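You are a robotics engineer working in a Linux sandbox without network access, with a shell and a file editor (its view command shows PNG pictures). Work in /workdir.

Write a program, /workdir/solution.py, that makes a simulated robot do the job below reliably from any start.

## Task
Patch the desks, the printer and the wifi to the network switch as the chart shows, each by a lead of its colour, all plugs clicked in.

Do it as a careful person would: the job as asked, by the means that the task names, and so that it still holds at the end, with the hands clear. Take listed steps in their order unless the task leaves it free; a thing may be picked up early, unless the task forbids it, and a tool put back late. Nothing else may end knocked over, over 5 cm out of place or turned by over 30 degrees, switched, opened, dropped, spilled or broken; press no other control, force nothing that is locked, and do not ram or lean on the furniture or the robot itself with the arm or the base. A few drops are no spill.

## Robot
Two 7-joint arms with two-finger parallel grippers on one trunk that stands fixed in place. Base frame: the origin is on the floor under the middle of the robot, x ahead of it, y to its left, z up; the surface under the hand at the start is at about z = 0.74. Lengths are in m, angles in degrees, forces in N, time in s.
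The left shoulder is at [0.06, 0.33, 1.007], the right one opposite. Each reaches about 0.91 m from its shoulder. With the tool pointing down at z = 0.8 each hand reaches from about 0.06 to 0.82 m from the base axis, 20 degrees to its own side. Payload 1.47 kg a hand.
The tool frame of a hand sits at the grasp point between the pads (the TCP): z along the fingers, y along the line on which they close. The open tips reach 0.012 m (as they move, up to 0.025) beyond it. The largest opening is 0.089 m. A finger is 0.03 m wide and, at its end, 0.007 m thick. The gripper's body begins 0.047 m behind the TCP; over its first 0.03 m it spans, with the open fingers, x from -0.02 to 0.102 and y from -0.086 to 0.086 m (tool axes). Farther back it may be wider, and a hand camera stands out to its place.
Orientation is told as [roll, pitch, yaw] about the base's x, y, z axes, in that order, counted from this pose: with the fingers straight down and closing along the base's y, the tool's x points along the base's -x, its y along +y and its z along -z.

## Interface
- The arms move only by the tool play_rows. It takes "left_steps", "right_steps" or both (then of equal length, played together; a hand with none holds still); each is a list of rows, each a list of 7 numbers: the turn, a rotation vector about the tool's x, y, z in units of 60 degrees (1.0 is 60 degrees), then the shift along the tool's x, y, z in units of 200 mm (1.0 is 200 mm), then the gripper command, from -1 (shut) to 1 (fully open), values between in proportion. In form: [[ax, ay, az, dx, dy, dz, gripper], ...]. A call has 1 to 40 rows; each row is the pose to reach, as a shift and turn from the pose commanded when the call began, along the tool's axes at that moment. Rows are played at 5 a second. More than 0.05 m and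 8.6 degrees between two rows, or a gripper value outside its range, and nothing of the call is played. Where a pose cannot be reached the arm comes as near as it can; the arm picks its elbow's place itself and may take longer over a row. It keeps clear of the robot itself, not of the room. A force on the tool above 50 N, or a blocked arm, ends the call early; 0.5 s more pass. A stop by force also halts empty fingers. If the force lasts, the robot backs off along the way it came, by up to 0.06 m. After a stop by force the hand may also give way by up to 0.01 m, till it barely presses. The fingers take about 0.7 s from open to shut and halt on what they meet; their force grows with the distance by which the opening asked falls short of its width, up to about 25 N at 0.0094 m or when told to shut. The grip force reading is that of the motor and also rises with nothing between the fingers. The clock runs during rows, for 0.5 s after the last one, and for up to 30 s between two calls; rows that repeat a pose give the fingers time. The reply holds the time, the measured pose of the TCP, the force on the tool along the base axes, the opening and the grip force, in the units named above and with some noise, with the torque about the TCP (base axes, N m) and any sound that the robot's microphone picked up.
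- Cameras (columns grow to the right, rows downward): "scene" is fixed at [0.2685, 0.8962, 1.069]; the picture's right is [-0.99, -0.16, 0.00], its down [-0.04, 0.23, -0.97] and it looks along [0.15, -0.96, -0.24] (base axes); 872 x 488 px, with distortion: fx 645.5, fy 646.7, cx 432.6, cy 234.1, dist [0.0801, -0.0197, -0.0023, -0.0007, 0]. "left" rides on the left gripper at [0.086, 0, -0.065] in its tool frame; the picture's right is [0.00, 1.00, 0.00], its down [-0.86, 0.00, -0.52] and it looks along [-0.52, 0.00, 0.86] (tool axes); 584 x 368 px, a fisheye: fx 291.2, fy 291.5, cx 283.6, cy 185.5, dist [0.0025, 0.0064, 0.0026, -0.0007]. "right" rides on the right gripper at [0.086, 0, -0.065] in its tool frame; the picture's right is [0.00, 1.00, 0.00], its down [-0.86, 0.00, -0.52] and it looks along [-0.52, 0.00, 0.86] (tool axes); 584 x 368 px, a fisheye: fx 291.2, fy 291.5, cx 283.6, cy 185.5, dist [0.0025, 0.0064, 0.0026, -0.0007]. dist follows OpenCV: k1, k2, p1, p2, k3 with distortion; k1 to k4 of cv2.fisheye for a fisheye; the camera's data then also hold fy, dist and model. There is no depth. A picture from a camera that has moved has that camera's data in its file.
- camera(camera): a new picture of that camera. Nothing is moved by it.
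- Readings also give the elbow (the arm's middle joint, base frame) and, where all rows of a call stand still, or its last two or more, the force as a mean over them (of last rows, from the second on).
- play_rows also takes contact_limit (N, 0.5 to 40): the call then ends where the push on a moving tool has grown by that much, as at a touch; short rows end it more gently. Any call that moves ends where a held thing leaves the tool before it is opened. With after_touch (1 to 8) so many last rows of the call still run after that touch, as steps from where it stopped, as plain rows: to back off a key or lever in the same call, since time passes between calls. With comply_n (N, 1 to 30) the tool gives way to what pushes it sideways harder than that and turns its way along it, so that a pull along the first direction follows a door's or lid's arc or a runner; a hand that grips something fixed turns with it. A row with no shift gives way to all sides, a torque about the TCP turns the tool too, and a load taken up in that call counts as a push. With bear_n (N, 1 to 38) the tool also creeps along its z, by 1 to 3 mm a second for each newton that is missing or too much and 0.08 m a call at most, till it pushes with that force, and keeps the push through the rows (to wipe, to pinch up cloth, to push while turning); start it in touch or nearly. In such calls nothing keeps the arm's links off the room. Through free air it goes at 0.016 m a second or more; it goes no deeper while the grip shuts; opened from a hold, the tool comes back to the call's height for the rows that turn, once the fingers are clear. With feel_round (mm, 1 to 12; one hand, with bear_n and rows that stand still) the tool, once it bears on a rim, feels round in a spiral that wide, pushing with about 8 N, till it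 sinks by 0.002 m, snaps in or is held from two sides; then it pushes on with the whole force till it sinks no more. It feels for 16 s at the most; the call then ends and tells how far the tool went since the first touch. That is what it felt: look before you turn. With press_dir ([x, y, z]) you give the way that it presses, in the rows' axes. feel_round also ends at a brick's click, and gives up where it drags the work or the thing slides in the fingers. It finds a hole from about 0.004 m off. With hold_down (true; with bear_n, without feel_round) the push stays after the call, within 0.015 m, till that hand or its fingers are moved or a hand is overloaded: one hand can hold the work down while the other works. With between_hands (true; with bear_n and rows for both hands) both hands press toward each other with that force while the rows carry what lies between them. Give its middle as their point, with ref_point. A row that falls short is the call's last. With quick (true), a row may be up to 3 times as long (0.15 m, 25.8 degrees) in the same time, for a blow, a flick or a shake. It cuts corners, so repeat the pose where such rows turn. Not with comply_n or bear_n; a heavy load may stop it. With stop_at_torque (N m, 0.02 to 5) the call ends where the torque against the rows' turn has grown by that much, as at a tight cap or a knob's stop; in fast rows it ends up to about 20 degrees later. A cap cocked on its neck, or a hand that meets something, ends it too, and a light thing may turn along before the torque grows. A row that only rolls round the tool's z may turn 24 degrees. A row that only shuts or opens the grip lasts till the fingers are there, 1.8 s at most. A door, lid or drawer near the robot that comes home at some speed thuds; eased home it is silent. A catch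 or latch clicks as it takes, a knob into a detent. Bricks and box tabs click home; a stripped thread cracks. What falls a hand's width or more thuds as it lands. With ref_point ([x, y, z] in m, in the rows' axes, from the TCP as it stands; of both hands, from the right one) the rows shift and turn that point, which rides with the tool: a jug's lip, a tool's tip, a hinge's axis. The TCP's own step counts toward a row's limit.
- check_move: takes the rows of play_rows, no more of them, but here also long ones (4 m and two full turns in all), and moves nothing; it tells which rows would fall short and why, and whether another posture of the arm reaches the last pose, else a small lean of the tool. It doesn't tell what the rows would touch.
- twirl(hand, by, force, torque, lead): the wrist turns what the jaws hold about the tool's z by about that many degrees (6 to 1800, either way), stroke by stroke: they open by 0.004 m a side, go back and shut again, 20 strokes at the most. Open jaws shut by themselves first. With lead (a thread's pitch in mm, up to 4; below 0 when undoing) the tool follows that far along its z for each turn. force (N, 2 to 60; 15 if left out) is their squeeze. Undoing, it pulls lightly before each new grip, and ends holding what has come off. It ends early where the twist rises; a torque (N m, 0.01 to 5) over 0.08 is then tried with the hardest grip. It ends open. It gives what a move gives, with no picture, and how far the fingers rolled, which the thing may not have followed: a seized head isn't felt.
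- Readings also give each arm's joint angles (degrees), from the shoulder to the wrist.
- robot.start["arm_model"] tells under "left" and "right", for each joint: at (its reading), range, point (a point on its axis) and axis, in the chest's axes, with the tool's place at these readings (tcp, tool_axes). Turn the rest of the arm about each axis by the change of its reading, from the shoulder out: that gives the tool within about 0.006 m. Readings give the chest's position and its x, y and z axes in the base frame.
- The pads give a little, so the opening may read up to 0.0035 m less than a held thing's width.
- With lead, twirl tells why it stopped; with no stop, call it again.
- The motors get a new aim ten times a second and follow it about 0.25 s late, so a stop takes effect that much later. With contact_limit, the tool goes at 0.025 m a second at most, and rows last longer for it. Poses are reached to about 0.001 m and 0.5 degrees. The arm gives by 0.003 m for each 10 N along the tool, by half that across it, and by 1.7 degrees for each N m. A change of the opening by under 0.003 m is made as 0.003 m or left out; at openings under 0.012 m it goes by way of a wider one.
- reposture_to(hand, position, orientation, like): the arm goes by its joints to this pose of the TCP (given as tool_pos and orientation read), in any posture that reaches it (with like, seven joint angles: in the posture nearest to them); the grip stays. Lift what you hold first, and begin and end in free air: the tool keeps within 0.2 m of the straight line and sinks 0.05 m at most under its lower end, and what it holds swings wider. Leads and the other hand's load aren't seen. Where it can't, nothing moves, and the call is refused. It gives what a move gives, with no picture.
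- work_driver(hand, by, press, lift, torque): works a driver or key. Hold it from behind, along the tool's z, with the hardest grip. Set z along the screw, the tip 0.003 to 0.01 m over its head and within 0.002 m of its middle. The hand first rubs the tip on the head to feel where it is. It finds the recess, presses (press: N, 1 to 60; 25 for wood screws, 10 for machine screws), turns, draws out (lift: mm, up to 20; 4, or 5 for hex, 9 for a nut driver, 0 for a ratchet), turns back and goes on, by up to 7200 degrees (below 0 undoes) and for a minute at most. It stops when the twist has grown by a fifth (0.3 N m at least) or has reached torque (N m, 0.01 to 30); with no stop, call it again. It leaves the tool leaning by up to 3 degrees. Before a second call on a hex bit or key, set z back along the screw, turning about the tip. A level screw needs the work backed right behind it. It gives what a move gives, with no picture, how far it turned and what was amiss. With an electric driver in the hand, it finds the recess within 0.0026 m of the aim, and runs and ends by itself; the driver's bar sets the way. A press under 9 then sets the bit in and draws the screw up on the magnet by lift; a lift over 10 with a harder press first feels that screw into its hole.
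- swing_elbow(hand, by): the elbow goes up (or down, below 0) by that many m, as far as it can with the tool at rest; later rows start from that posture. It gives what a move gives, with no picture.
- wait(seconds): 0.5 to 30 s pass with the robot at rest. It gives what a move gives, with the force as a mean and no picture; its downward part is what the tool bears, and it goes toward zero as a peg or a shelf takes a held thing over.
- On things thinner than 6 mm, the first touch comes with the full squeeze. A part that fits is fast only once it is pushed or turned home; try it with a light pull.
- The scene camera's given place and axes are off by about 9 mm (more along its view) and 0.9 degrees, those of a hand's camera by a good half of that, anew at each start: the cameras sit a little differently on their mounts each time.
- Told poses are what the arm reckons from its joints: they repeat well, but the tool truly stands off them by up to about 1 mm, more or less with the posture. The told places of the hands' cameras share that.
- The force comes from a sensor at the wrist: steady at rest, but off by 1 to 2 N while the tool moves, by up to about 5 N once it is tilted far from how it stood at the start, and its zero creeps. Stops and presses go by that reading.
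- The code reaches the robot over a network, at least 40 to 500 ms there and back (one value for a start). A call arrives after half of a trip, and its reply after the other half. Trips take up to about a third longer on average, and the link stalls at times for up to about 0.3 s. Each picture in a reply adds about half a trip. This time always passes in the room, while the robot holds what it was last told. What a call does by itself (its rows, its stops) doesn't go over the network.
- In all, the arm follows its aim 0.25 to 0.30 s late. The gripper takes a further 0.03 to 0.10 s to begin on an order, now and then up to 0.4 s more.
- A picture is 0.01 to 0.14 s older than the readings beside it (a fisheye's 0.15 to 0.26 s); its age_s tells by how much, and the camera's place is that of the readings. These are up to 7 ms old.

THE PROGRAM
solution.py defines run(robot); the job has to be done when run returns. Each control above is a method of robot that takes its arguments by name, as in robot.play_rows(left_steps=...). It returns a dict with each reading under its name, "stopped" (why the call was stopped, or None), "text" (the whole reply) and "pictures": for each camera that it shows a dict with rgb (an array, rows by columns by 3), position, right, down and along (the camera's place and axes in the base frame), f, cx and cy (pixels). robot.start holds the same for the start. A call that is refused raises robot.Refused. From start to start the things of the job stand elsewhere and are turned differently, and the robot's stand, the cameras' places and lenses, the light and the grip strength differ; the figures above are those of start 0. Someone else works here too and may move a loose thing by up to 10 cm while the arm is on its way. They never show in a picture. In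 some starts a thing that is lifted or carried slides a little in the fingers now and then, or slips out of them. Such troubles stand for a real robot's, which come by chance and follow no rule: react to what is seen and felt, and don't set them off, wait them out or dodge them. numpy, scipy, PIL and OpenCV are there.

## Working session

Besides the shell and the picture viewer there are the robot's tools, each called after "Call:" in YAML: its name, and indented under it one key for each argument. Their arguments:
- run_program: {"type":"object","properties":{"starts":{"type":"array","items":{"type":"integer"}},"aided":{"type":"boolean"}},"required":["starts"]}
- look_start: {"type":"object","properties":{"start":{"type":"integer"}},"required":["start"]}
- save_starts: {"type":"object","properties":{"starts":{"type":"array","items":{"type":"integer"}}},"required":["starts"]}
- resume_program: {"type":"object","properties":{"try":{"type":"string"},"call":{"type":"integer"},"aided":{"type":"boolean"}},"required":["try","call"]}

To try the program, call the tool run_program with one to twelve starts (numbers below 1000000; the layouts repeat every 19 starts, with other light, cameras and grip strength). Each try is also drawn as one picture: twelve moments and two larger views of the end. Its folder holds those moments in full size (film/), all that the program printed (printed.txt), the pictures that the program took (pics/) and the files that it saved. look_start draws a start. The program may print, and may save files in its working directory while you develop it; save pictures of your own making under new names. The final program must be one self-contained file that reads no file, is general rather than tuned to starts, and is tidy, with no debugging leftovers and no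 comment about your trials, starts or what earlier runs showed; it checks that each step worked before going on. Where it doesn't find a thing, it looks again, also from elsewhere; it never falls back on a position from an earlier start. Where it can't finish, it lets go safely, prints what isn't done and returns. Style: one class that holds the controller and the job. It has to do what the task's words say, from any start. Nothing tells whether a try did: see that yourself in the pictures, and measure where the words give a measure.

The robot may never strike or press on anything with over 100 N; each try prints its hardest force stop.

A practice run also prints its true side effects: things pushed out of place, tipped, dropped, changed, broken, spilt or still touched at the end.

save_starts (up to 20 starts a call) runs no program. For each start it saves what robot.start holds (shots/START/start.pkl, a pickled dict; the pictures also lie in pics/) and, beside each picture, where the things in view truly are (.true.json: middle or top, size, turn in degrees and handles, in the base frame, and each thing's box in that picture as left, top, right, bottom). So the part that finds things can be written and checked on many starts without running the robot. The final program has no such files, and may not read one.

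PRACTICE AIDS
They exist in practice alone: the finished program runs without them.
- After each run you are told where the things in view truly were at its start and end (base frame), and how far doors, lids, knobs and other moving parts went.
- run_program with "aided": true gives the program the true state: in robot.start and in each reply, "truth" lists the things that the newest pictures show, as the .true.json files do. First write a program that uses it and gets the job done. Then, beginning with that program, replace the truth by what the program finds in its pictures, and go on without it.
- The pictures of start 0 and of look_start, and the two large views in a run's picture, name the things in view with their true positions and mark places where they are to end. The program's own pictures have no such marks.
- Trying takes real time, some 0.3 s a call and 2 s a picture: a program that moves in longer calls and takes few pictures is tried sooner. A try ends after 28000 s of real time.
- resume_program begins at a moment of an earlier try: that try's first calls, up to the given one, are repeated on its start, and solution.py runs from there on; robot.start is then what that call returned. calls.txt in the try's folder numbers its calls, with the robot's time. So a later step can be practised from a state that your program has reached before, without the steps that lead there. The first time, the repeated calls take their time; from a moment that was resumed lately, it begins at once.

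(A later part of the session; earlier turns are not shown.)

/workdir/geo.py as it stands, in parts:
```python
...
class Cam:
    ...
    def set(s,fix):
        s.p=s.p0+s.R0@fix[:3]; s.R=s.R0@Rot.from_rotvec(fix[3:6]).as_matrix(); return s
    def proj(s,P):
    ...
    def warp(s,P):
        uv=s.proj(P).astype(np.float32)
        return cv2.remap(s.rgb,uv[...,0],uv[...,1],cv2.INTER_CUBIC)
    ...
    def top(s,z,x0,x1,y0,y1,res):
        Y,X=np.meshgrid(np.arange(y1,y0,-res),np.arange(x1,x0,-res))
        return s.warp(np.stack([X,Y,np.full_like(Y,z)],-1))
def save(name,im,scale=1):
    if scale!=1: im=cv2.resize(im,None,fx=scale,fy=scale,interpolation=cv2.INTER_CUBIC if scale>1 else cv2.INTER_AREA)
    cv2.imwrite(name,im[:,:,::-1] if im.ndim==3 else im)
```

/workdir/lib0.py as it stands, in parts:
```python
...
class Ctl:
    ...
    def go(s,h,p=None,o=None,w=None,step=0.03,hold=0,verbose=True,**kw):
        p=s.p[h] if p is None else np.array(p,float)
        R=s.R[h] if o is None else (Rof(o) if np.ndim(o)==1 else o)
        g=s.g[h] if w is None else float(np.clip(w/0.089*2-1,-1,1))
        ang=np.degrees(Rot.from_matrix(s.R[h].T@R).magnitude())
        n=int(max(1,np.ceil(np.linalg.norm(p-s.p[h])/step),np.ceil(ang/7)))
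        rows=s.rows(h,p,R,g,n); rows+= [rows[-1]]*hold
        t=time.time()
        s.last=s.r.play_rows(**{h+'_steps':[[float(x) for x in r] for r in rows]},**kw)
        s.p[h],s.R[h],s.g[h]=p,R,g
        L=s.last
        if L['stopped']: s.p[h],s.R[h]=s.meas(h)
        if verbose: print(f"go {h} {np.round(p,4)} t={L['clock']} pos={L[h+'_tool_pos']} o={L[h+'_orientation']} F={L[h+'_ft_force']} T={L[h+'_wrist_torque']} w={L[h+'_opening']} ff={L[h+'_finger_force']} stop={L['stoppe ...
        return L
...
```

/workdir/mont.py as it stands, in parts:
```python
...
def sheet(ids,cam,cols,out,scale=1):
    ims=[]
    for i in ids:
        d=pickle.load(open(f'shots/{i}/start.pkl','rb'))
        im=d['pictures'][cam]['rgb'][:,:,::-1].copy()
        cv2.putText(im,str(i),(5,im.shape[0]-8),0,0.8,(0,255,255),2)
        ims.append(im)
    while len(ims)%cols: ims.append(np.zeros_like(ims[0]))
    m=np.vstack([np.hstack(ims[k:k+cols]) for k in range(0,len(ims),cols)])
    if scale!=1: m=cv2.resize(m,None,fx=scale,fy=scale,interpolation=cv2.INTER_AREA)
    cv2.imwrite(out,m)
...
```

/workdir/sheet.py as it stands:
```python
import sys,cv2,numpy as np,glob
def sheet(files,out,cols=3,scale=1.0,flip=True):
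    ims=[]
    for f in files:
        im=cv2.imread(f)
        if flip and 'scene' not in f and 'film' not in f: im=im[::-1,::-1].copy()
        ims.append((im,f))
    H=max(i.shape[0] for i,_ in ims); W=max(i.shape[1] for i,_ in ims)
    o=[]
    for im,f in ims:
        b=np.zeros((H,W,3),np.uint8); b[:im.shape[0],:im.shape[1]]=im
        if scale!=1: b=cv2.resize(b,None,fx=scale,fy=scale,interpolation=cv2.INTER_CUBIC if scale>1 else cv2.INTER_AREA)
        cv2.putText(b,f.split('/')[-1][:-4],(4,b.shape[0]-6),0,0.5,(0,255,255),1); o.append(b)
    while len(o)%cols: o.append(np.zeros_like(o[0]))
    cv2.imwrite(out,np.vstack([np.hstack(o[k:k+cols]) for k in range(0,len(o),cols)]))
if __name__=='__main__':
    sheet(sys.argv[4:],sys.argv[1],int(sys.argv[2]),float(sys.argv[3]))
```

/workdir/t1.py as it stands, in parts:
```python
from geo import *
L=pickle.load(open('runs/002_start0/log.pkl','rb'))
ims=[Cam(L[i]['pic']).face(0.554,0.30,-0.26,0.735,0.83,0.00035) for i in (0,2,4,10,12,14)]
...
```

View /workdir/tmp/a.png

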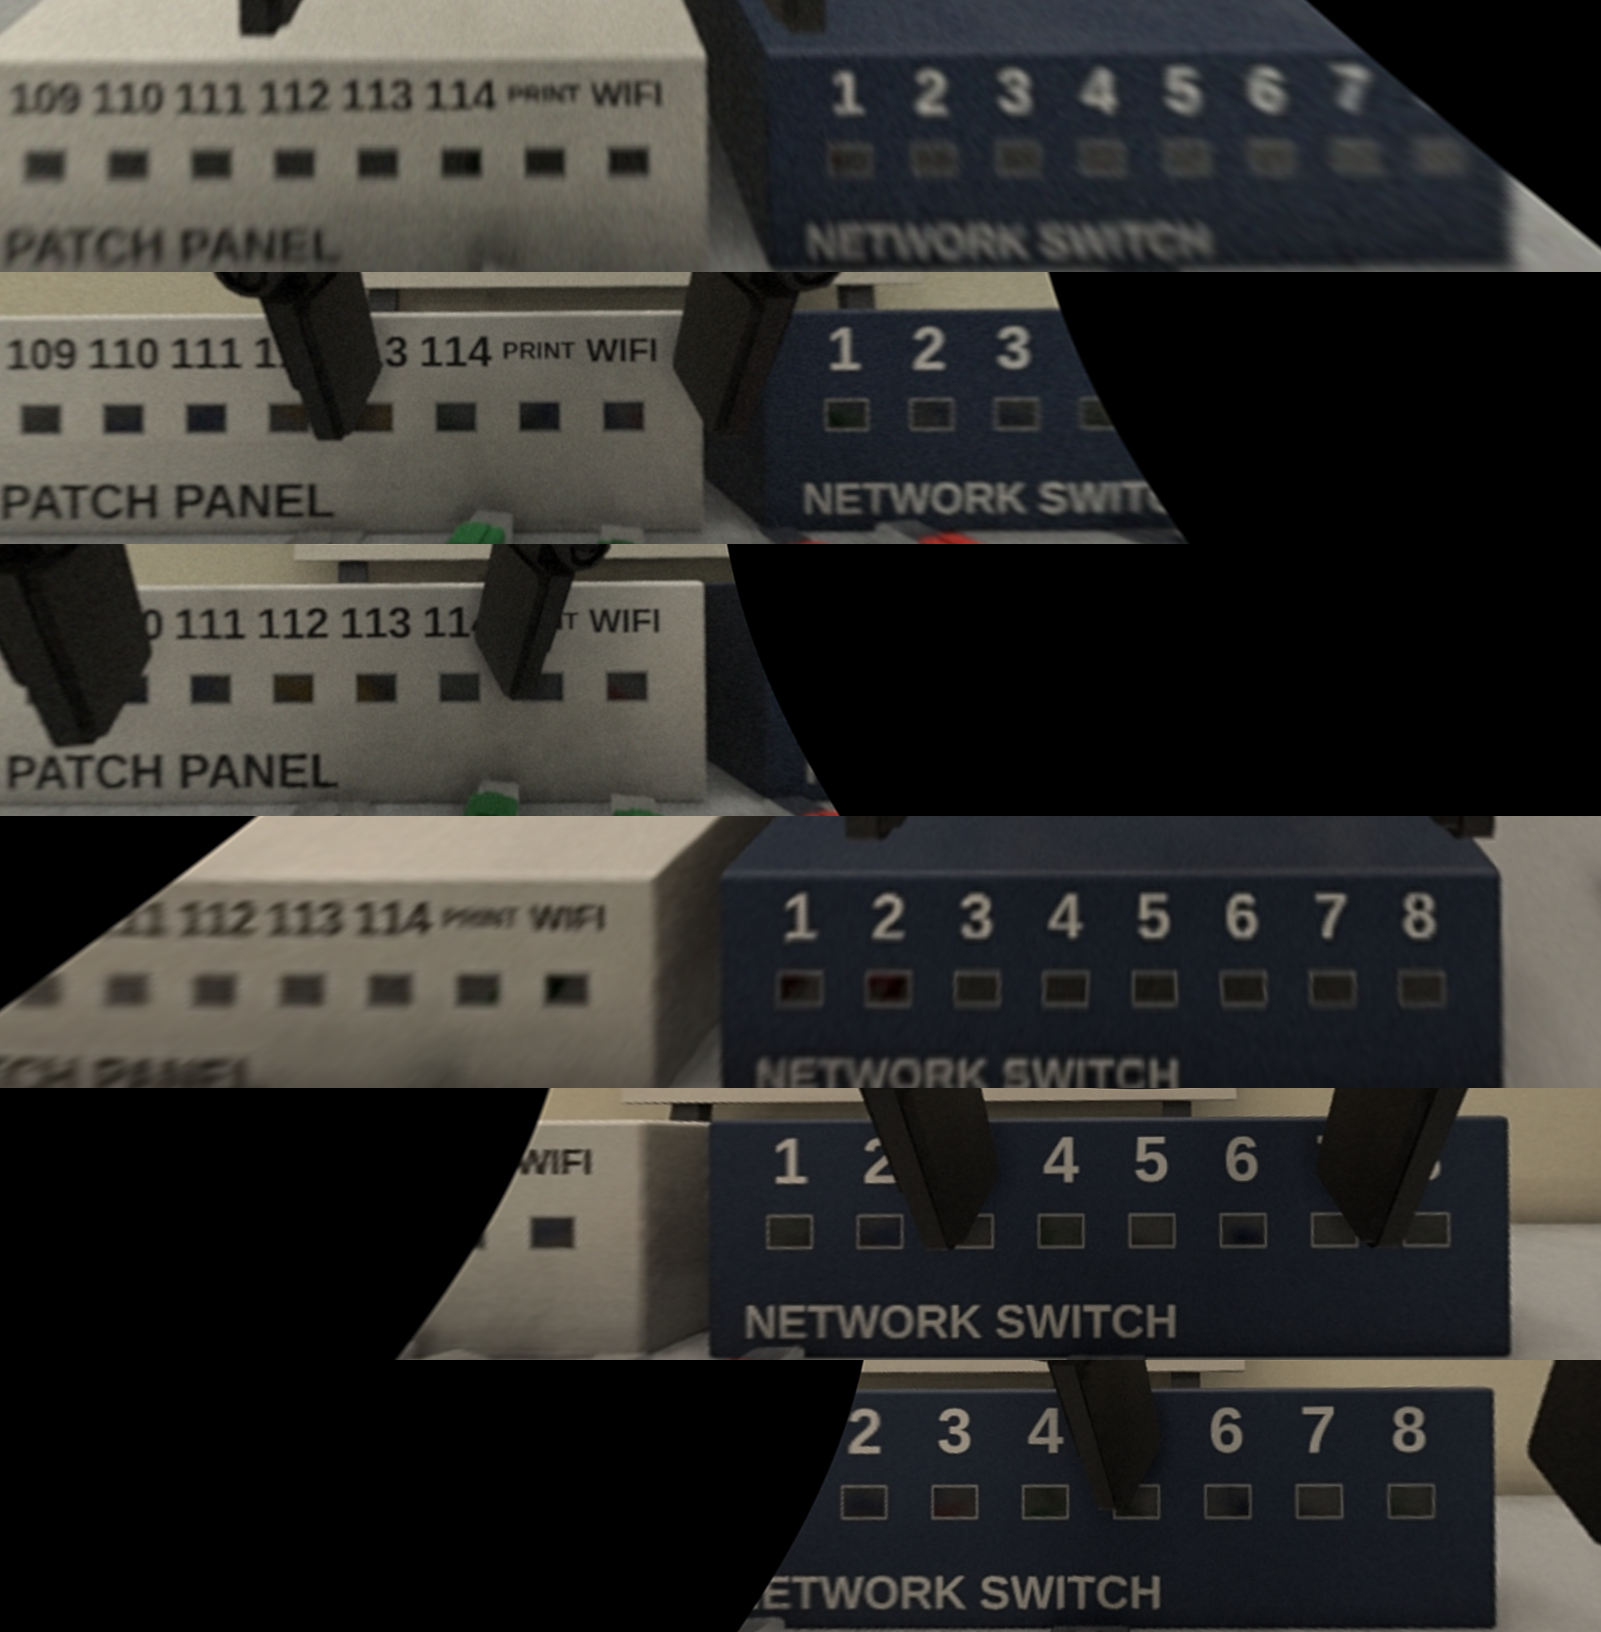

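```bash
cd /workdir; cat > t2.py <<'E'
from geo import *
import json
# variation over starts: top-down mosaics
ims=[]
for i in range(19):
    d=pickle.load(open(f'shots/{i}/start.pkl','rb'))
    a=Cam(d['pictures']['left']).top(0.746,0.13,0.72,0.05,0.55,0.0022)
    b=Cam(d['pictures']['right']).top(0.746,0.13,0.72,-0.50,0.05,0.0022)
    im=np.hstack([a,b]).copy()
    cv2.line(im,(0,int((0.72-0.55)/0.0022)),(1000,int((0.72-0.55)/0.0022)),(255,255,0),1)
    cv2.putText(im,str(i),(5,20),0,0.7,(255,255,0),2)
    ims.append(im)
    t=json.load(open(f'shots/{i}/pics/000_scene.true.json'))
    print(i,[(x['centre'][2],int(x['yaw']),x['tilt'],x['size'][0]) for x in t['things'] if 'plug' in x['name']])
ims.append(ims[0]*0)
save('tmp/a.png',np.vstack([np.hstack(ims[k:k+4]) for k in range(0,20,4)]))
E
python3 t2.py
```

```text
0 [(0.746, -79, 90, 0.014), (0.746, -79, 90, 0.014), (0.746, -107, 90, 0.014), (0.746, -100, 90, 0.014), (0.746, -94, 90, 0.014), (0.746, -88, 90, 0.014), (0.747, 77, 92, 0.014), (0.746, 45, 88, 0.014), (0.746, -104, 90, 0.014), (0.746, -104, 90, 0.014)]
1 [(0.746, -97, 90, 0.014), (0.746, -98, 90, 0.014), (0.746, -58, 90, 0.014), (0.746, -58, 90, 0.014), (0.746, -83, 90, 0.014), (0.746, -83, 90, 0.014), (0.746, -82, 90, 0.014), (0.746, -82, 90, 0.014), (0.746, -91, 90, 0.014), (0.746, -91, 91, 0.014)]
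2 [(0.746, -83, 90, 0.014), (0.746, -83, 90, 0.014), (0.747, -109, 84, 0.014), (0.747, -116, 87, 0.014), (0.746, -98, 90, 0.014), (0.746, -98, 90, 0.014), (0.748, -138, 86, 0.014), (0.748, 17, 93, 0.014), (0.746, -69, 90, 0.014), (0.746, -71, 90, 0.014)]
3 [(0.746, -83, 90, 0.014), (0.746, -80, 90, 0.014), (0.746, -86, 90, 0.014), (0.746, -86, 90, 0.014), (0.746, -65, 90, 0.014), (0.746, -65, 90, 0.014), (0.746, -110, 90, 0.014), (0.746, -110, 90, 0.014), (0.746, -95, 90, 0.014), (0.746, -93, 90, 0.014)]
4 [(0.746, -86, 90, 0.014), (0.746, -86, 90, 0.014), (0.746, -91, 90, 0.014), (0.746, -92, 90, 0.014), (0.746, -120, 90, 0.014), (0.746, -120, 90, 0.014), (0.746, -99, 90, 0.014), (0.746, -99, 90, 0.014), (0.746, -84, 90, 0.014), (0.746, -84, 90, 0.014)]
5 [(0.746, -79, 90, 0.014), (0.746, -78, 90, 0.014), (0.746, -88, 90, 0.014), (0.746, -88, 90, 0.014), (0.746, -125, 90, 0.014), (0.746, -126, 90, 0.014), (0.746, -94, 90, 0.014), (0.746, -94, 90, 0.014), (0.746, -96, 90, 0.014), (0.746, -96, 90, 0.014)]
6 [(0.746, -78, 90, 0.014), (0.746, -78, 90, 0.014), (0.746, -77, 90, 0.014), (0.746, -77, 90, 0.014), (0.746, -106, 90, 0.014), (0.746, -106, 90, 0.014), (0.746, -59, 89, 0.014), (0.746, -59, 90, 0.014), (0.746, -80, 90, 0.014), (0.746, -80, 90, 0.014)]
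7 [(0.746, -125, 90, 0.014), (0.746, -131, 90, 0.014), (0.746, -116, 90, 0.014), (0.746, -116, 90, 0.014), (0.746, -69, 90, 0.014), (0.746, -69, 90, 0.014), (0.746, -94, 90, 0.014), (0.746, -94, 90, 0.014), (0.746, -109, 90, 0.014), (0.747, -104, 86, 0.014)]
8 [(0.746, -83, 90, 0.014), (0.746, -90, 90, 0.014), (0.746, -64, 90, 0.014), (0.746, -64, 90, 0.014), (0.746, -68, 90, 0.014), (0.746, -68, 90, 0.014), (0.747, -114, 87, 0.014), (0.747, -116, 85, 0.014), (0.746, -81, 90, 0.014), (0.746, -85, 90, 0.014)]
9 [(0.746, -93, 90, 0.014), (0.746, -93, 90, 0.014), (0.746, -97, 90, 0.014), (0.746, -97, 90, 0.014), (0.746, -104, 90, 0.014), (0.746, -104, 90, 0.014), (0.746, -94, 90, 0.014), (0.746, -94, 90, 0.014), (0.746, -97, 90, 0.014), (0.746, -97, 90, 0.014)]
10 [(0.746, -81, 90, 0.014), (0.746, -82, 90, 0.014), (0.746, -55, 90, 0.014), (0.746, -55, 90, 0.014), (0.748, -138, 86, 0.014), (0.747, -71, 90, 0.014), (0.746, -87, 90, 0.014), (0.746, -87, 90, 0.014), (0.746, -81, 90, 0.014), (0.746, -81, 90, 0.014)]
11 [(0.746, -114, 90, 0.014), (0.746, -114, 90, 0.014), (0.746, -101, 90, 0.014), (0.746, -101, 90, 0.014), (0.746, -117, 90, 0.014), (0.746, -117, 90, 0.014), (0.746, -88, 90, 0.014), (0.746, -92, 90, 0.014), (0.746, -105, 90, 0.014), (0.746, -105, 90, 0.014)]
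12 [(0.746, -85, 90, 0.014), (0.746, -86, 90, 0.014), (0.746, -84, 90, 0.014), (0.746, -89, 90, 0.014), (0.746, -50, 90, 0.014), (0.746, -50, 90, 0.014), (0.75, 108, 96, 0.014), (0.746, 88, 90, 0.014), (0.746, -89, 90, 0.014), (0.746, -90, 90, 0.014)]
13 [(0.747, -126, 87, 0.014), (0.748, -136, 87, 0.014), (0.746, -83, 90, 0.014), (0.746, -83, 90, 0.014), (0.746, -87, 90, 0.014), (0.746, -87, 90, 0.014), (0.746, -91, 90, 0.014), (0.746, -91, 90, 0.014), (0.747, -107, 86, 0.014), (0.746, -84, 90, 0.014)]
14 [(0.746, -88, 90, 0.014), (0.746, -88, 90, 0.014), (0.746, -85, 90, 0.014), (0.746, -85, 90, 0.014), (0.746, -98, 90, 0.014), (0.746, -98, 90, 0.014), (0.746, -72, 90, 0.014), (0.746, -72, 90, 0.014), (0.746, -95, 90, 0.014), (0.746, -95, 90, 0.014)]
15 [(0.746, -90, 90, 0.014), (0.746, -90, 90, 0.014), (0.746, -101, 90, 0.014), (0.746, -102, 90, 0.014), (0.747, 95, 95, 0.014), (0.746, 68, 90, 0.014), (0.746, -92, 90, 0.014), (0.746, -85, 89, 0.014), (0.746, -90, 90, 0.014), (0.746, -90, 90, 0.014)]
16 [(0.746, -108, 87, 0.014), (0.746, -109, 90, 0.014), (0.746, -82, 90, 0.014), (0.746, -80, 90, 0.014), (0.746, -98, 90, 0.014), (0.746, -98, 90, 0.014), (0.746, -69, 90, 0.014), (0.746, -69, 90, 0.014), (0.746, -85, 90, 0.014), (0.746, -86, 90, 0.014)]
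17 [(0.746, -95, 90, 0.014), (0.746, -95, 90, 0.014), (0.746, -89, 90, 0.014), (0.746, -92, 89, 0.014), (0.746, -123, 90, 0.014), (0.746, -123, 90, 0.014), (0.746, -98, 90, 0.014), (0.746, -98, 90, 0.014), (0.746, -78, 90, 0.014), (0.746, -79, 90, 0.014)]
18 [(0.746, -55, 90, 0.014), (0.746, -68, 88, 0.014), (0.746, -87, 90, 0.014), (0.746, -85, 90, 0.014), (0.746, -77, 90, 0.014), (0.746, -77, 90, 0.014), (0.746, -53, 90, 0.014), (0.746, -54, 90, 0.014), (0.746, -74, 90, 0.014), (0.746, -74, 90, 0.014)]
```

View /workdir/tmp/a.png

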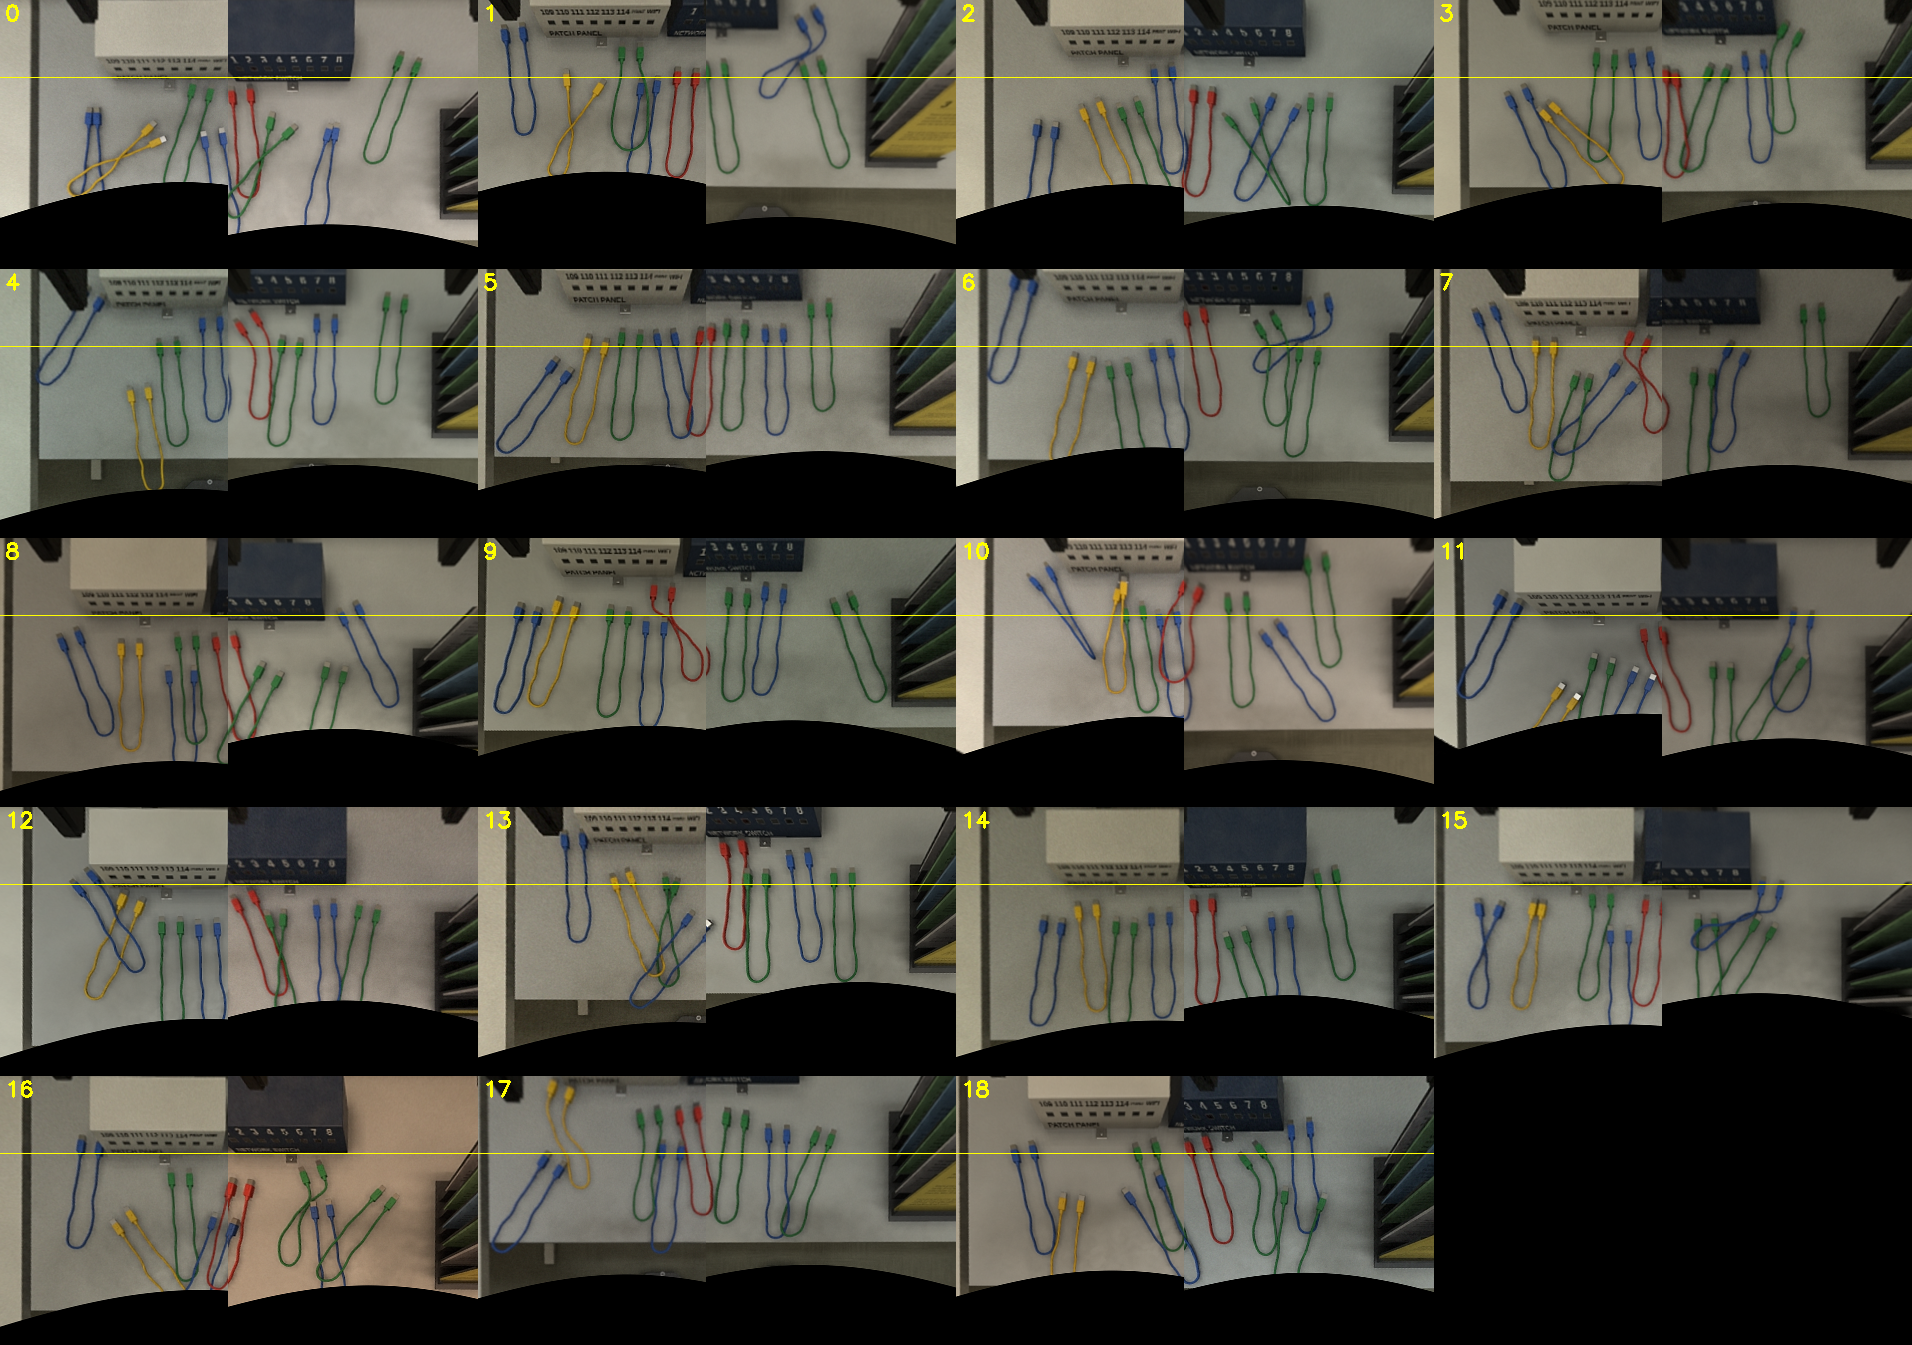

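```bash
cd /workdir; cat > ports.py <<'E'
from geo import *
from scipy.optimize import least_squares
def port_template(kind,res,blur):
    n=8; r=res/n
    y=np.abs(np.arange(-round(0.011/res)*n-n//2,round(0.011/res)*n+n//2)+0.5)*r
    z=np.abs(np.arange(-round(0.009/res)*n-n//2,round(0.009/res)*n+n//2)+0.5)*r
    d=np.maximum(y[None]-0.0070,z[:,None]-0.0050)
    t=np.where(d<0,0.,1.) if kind=='panel' else np.where(d<-0.0003,0.25,np.where(d<0.0005,1.,0.))
    t=cv2.resize(t.astype(np.float32),None,fx=1/n,fy=1/n,interpolation=cv2.INTER_AREA)
    return cv2.GaussianBlur(t,(0,0),blur/res)
def facepts(box,u,v):
    x,y,z,yaw=box[:4]; u,v=np.broadcast_arrays(u,v)
    return np.stack([x+u*np.sin(yaw),y-u*np.cos(yaw),z-v],-1)   # u to the right, v downward
def peak(m):
    j,i=np.unravel_index(np.argmax(m),m.shape)
    if not(0<j<m.shape[0]-1 and 0<i<m.shape[1]-1): return None
    f=lambda a,b,c:0.5*(a-c)/min(a-2*b+c,-1e-9)
    return i+f(*m[j,i-1:i+2]),j+f(*m[j-1:j+2,i]),m[j,i]
def measure(cam,box,kind,pitch=0.03,reach=0.010):
    res=0.0004; out=[]
    nu,nv=round((0.011+reach)/res),round((0.009+reach)/res)
    for k in range(8):
        u0=(k-3.5)*pitch
        c=facepts(box,u0,0.); uv=cam.proj(c)
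        if not(15<uv[0]<569 and 12<uv[1]<356): continue
        px=np.linalg.norm(c-cam.p)/cam.f[0]
        T=port_template(kind,res,px*0.9)
        im=cam.warp(facepts(box,u0+np.arange(-nu,nu+1)[None]*res,np.arange(-nv,nv+1)[:,None]*res)).astype(np.float32)
        g=im.mean(2) if kind=='panel' else im[...,:2].mean(2)
        m=cv2.matchTemplate(g,T,cv2.TM_CCOEFF_NORMED); pk=peak(m)
        if pk is None: continue
        du,dv=(pk[0]-(m.shape[1]-1)/2)*res,(pk[1]-(m.shape[0]-1)/2)*res
        out.append((k,cam.proj(facepts(box,u0+du,dv)),pk[2],du,dv))
    return out
E
cat > t3.py <<'E'
from ports import *
np.set_printoptions(precision=4,suppress=True,linewidth=200)
L=pickle.load(open('runs/002_start0/log.pkl','rb'))
for hand,ids in(('left',[0,1,2,4,5,6,8]),('right',[10,11,12,13,14,17])):
    cams=[Cam(L[i]['pic']) for i in ids]
    x=np.r_[np.zeros(6),0.555,0.182,0.778,0, 0.555,-0.09,0.778,0,0.03]
    for it in range(4):
        obs=[]
        for ci,c in enumerate(cams):
            c.set(x[:6])
            for b,kind in enumerate(('panel','switch')):
                m=measure(c,x[6+4*b:10+4*b],kind,x[14],0.012 if it==0 else 0.004)
                if it==3: print(ci,kind,[(k,round(float(s),2),round(du*1e3,1),round(dv*1e3,1)) for k,_,s,du,dv in m].__repr__().replace('np.float64','').replace('np.float32',''))
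                obs+=[(ci,b,k,uv) for k,uv,s,_,_ in m if s>(0.9 if b==0 else 0.7)]
        def f(x):
            for c in cams:c.set(x[:6])
            r=[cams[ci].proj(facepts(x[6+4*b:10+4*b],(k-3.5)*x[14],0.))-uv for ci,b,k,uv in obs]
            return np.r_[np.ravel(r),x[:3]/0.004*0.3,x[3:6]/0.008*0.3]
        s=least_squares(f,x,loss='soft_l1',f_scale=0.4,x_scale=1e-3); x=s.x
        print(hand,len(obs),x,np.sqrt(np.mean(s.fun**2)))
    print('sd',np.sqrt(np.diag(np.linalg.inv(s.jac.T@s.jac)))*0.3*1000)
E
python3 t3.py
```

```text
left 42 [ 0.0019 -0.0006  0.0014 -0.0002  0.0128  0.0019  0.5485  0.1851  0.7799  0.0023  0.55   -0.0861  0.7789 -0.0058  0.0281] 0.25312028988584007
left 60 [ 0.0024 -0.0012  0.0014 -0.0027  0.0106  0.0032  0.5486  0.1853  0.7796  0.0003  0.5487 -0.0857  0.7796 -0.0014  0.0281] 0.26843599760147696
left 59 [ 0.0024 -0.0012  0.0014 -0.0027  0.0107  0.0032  0.5486  0.1853  0.7796  0.0003  0.5487 -0.0857  0.7796 -0.0014  0.0281] 0.27061893020932004
0 panel [(0, 0.98, (0.6), (0.0)), (1, 0.98, (0.6), (0.0)), (2, 0.98, (0.6), (-0.0)), (3, 0.98, (0.5), (0.0)), (4, 0.98, (0.5), (0.1)), (5, 0.97, (0.5), (0.2)), (6, 0.97, (0.5), (0.1)), (7, 0.97, (0.5), (0.2))]
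0 switch [(0, 0.86, (0.5), (0.3)), (1, 0.92, (0.5), (0.1)), (2, 0.92, (0.5), (-0.1)), (3, 0.94, (0.4), (-0.0)), (4, 0.93, (0.5), (-0.0)), (5, 0.91, (0.5), (0.1)), (6, 0.88, (0.5), (-0.1))]
1 panel [(0, 0.98, (0.2), (-0.2)), (1, 0.98, (0.2), (-0.2)), (2, 0.98, (0.2), (-0.1)), (3, 0.38, (1.0), (-0.2)), (4, 0.8, (0.5), (0.0)), (5, 0.97, (0.1), (-0.1)), (6, 0.98, (-0.0), (-0.1)), (7, 0.98, (-0.1), (-0.0))]
1 switch [(0, 0.92, (0.1), (0.1)), (1, 0.94, (0.1), (0.0)), (2, 0.94, (-0.0), (0.0))]
2 panel [(0, 0.99, (-0.2), (-0.1)), (1, 0.99, (-0.1), (-0.1)), (2, 0.98, (-0.2), (-0.1)), (3, 0.57, (-0.4), (-0.0)), (4, 0.57, (-0.3), (-0.1)), (5, 0.98, (-0.2), (-0.0)), (6, 0.98, (-0.3), (-0.1)), (7, 0.98, (-0.3), (-0.0))]
2 switch [(0, 0.76, (-0.4), (-0.0)), (1, 0.81, (-0.4), (-0.0)), (2, 0.79, (-0.5), (0.0))]
3 panel [(1, 0.44, (-0.6), (-0.1)), (2, 0.99, (-0.0), (0.1)), (3, 0.99, (0.0), (0.1)), (4, 0.98, (0.1), (0.1)), (5, 0.92, (-0.1), (0.2)), (6, 0.56, (-1.0), (0.1)), (7, 0.97, (-0.0), (0.2))]
3 switch []
4 panel [(3, 0.99, (-0.0), (-0.0)), (4, 0.99, (-0.0), (0.0)), (5, 0.98, (0.1), (0.0)), (6, 0.65, (0.3), (0.1)), (7, 0.97, (0.1), (0.0))]
4 switch [(0, 0.75, (0.3), (0.0)), (1, 0.52, (0.1), (0.0)), (3, 0.83, (0.3), (-0.1)), (4, 0.83, (0.2), (-0.2)), (5, 0.61, (0.3), (-0.2)), (6, 0.37, (0.2), (-0.2)), (7, 0.3, (0.2), (-0.1))]
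5 panel [(0, 0.99, (-0.3), (-0.3)), (1, 0.98, (-0.3), (-0.3)), (2, 0.99, (-0.3), (-0.2)), (3, 0.61, (-0.9), (0.5))]
5 switch [(2, 0.88, (-0.3), (0.1)), (3, 0.75, (-0.3), (0.1)), (4, 0.87, (-0.3), (0.1)), (5, 0.87, (-0.3), (0.2))]
6 panel [(0, 0.99, (-0.4), (-0.1)), (1, 0.98, (-0.4), (-0.2)), (2, 0.99, (-0.3), (-0.1)), (3, 0.88, (-0.6), (0.5))]
6 switch [(2, 0.89, (-0.2), (0.1)), (3, 0.75, (-0.2), (0.1)), (4, 0.85, (-0.1), (0.1)), (5, 0.88, (0.0), (0.1))]
left 59 [ 0.0024 -0.0012  0.0014 -0.0027  0.0107  0.0032  0.5486  0.1853  0.7796  0.0003  0.5487 -0.0857  0.7796 -0.0014  0.0281] 0.2705876639274714
sd [0.4288 0.2819 0.1839 1.0404 0.7584 0.808  0.2063 0.4754 0.255  1.5113 0.2739 0.5014 0.2629 1.9647 0.0357]
right 17 [ 0.0039  0.0014  0.0113 -0.0001 -0.0019  0.0075  0.5487  0.1538  0.7808 -0.008   0.5669 -0.1163  0.7591 -0.0022  0.0276] 0.23703618197599283
right 16 [ 0.0038  0.0013  0.0113 -0.0002 -0.0016  0.0078  0.5487  0.1539  0.7808 -0.0089  0.5669 -0.1163  0.7591 -0.0022  0.0276] 0.23828465103353746
right 16 [ 0.0039  0.0013  0.0113 -0.0002 -0.0016  0.0078  0.5487  0.1539  0.7808 -0.0089  0.5669 -0.1163  0.7591 -0.0022  0.0276] 0.23824687499957697
0 panel [(2, 0.98, (-0.5), (0.3)), (3, 0.98, (-0.4), (0.3)), (4, 0.98, (-0.3), (0.2)), (5, 0.99, (-0.2), (0.2)), (6, 0.97, (-0.1), (0.1))]
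0 switch [(0, 0.16, (-3.3), (-0.4)), (2, 0.2, (-1.3), (-2.8)), (3, 0.23, (-1.6), (-2.3)), (4, 0.22, (3.6), (-2.0)), (5, 0.21, (4.0), (-1.9)), (7, 0.1, (-0.5), (3.4))]
1 panel [(6, 0.97, (0.8), (-0.2))]
1 switch [(0, 0.09, (3.3), (3.0)), (4, 0.27, (2.3), (-3.7))]
2 panel [(6, 0.98, (-0.0), (0.5))]
2 switch [(0, 0.16, (0.5), (0.1)), (1, 0.12, (0.1), (0.3)), (2, 0.08, (3.2), (0.6)), (3, 0.06, (4.1), (0.8)), (4, 0.09, (3.0), (1.2)), (5, 0.09, (3.2), (2.0)), (6, 0.21, (-4.0), (3.4))]
3 panel [(0, 0.97, (0.5), (-0.3)), (1, 0.98, (0.4), (-0.2)), (2, 0.99, (0.2), (-0.1)), (3, 0.98, (0.0), (-0.1)), (4, 0.98, (-0.1), (-0.0)), (5, 0.98, (-0.2), (-0.0)), (6, 0.98, (-0.2), (-0.0))]
3 switch [(0, 0.03, (1.4), (-1.0)), (1, 0.13, (2.9), (-0.8)), (3, 0.21, (3.2), (-1.1)), (4, 0.14, (-2.6), (-1.3))]
4 panel []
4 switch [(0, -0.02, (-1.8), (-0.9)), (1, 0.11, (-3.7), (-1.4)), (4, 0.15, (-0.8), (-1.1)), (7, 0.21, (-0.2), (-0.7))]
5 panel [(5, 0.99, (0.0), (0.1)), (6, 0.97, (0.0), (-0.2)), (7, 0.4, (0.1), (0.2))]
5 switch [(7, 0.42, (1.4), (0.0))]
right 16 [ 0.0038  0.0013  0.0113 -0.0002 -0.0016  0.0078  0.5487  0.1539  0.7808 -0.0089  0.5669 -0.1163  0.7591 -0.0022  0.0276] 0.23823393851202196Traceback (most recent call last):
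  File "/workdir/t3.py", line 21, in <module>
    print('sd',np.sqrt(np.diag(np.linalg.inv(s.jac.T@s.jac)))*0.3*1000)
                               ~~~~~~~~~~~~~^^^^^^^^^^^^^^^
    ainv = _umath_linalg.inv(a, signature=signature)
    raise LinAlgError("Singular matrix")
numpy.linalg.LinAlgError: Singular matrix
```

```bash
cd /workdir; sed -i 's/0.555,0.182,0.778,0, 0.555,-0.09,0.778,0,0.03/0.5486,0.185,0.78,0, 0.5486,-0.086,0.78,0,0.028/; s/if it==3: print/if it==30: print/' t3.py; python3 t3.py
cat > t4.py <<'E'
from geo import *
L=pickle.load(open('runs/002_start0/log.pkl','rb'))
fl=np.array([0.0024,-0.0012,0.0014,-0.0027,0.0107,0.0032])
c=Cam(L[8]['pic'],fl)
a=c.top(0.752,0.37,0.45,0.05,0.13,0.0001)
c2=Cam(L[0]['pic'],fl)
b=c2.top(0.752,0.37,0.45,0.05,0.13,0.0001)
im=np.hstack([a,b[:800,:800]]).copy()
im=np.clip(im*1.5,0,255).astype(np.uint8)
for k in range(0,1600,100): cv2.line(im,(k,0),(k,10),(255,255,0)); cv2.line(im,(0,k),(10,k),(255,255,0))
save('tmp/a.png',im)
E
python3 t4.py; python3 sheet.py tmp/b.png 2 1 runs/002_start0/pics/008_scene.png runs/002_start0/pics/019_scene.png
```

```text
left 60 [ 0.0024 -0.0012  0.0014 -0.0027  0.0106  0.0032  0.5486  0.1853  0.7796  0.0003  0.5487 -0.0857  0.7796 -0.0014  0.0281] 0.26855689136837824
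left 59 [ 0.0024 -0.0012  0.0014 -0.0027  0.0107  0.0032  0.5486  0.1853  0.7796  0.0003  0.5487 -0.0857  0.7796 -0.0014  0.0281] 0.2706144469413132
left 59 [ 0.0024 -0.0012  0.0014 -0.0027  0.0107  0.0032  0.5486  0.1853  0.7796  0.0003  0.5487 -0.0857  0.7796 -0.0014  0.0281] 0.2705700443925608
left 59 [ 0.0024 -0.0012  0.0014 -0.0027  0.0107  0.0032  0.5486  0.1853  0.7796  0.0003  0.5487 -0.0857  0.7796 -0.0014  0.0281] 0.2705945889191279
sd [0.4288 0.2819 0.184  1.0404 0.7585 0.808  0.2063 0.4754 0.255  1.5113 0.2739 0.5014 0.2629 1.9647 0.0357]
right 27 [ 0.0041 -0.0001  0.0129 -0.007   0.0087  0.002   0.5478  0.1859  0.7799 -0.0003  0.5477 -0.0835  0.7795 -0.0019  0.0279] 0.2712413517413438
right 48 [ 0.0028  0.0002  0.0123 -0.0086  0.0075  0.0024  0.5482  0.1843  0.7808 -0.0027  0.5481 -0.0849  0.78   -0.0016  0.028 ] 0.3835837523295592
right 48 [ 0.0028  0.0002  0.0123 -0.0086  0.0075  0.0023  0.5481  0.1843  0.7808 -0.0026  0.5481 -0.0849  0.78   -0.0015  0.028 ] 0.38119107700865923
right 48 [ 0.0028  0.0002  0.0123 -0.0086  0.0075  0.0023  0.5481  0.1843  0.7808 -0.0026  0.5481 -0.0849  0.78   -0.0015  0.028 ] 0.38129831422677934
sd [0.3079 0.2379 0.1501 1.1942 0.9314 0.8186 0.2505 0.6403 0.241  2.248  0.1735 0.3518 0.1896 1.4536 0.0359]Traceback (most recent call last):
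  File "/workdir/t4.py", line 8, in <module>
    im=np.hstack([a,b[:800,:800]]).copy()
       ~~~~~~~~~^^^^^^^^^^^^^^^^^^
    return _nx.concatenate(arrs, 1, dtype=dtype, casting=casting)
           ~~~~~~~~~~~~~~~^^^^^^^^^^^^^^^^^^^^^^^^^^^^^^^^^^^^^^^
ValueError: all the input array dimensions except for the concatenation axis must match exactly, but along dimension 0, the array at index 0 has size 801 and the array at index 1 has size 800
```

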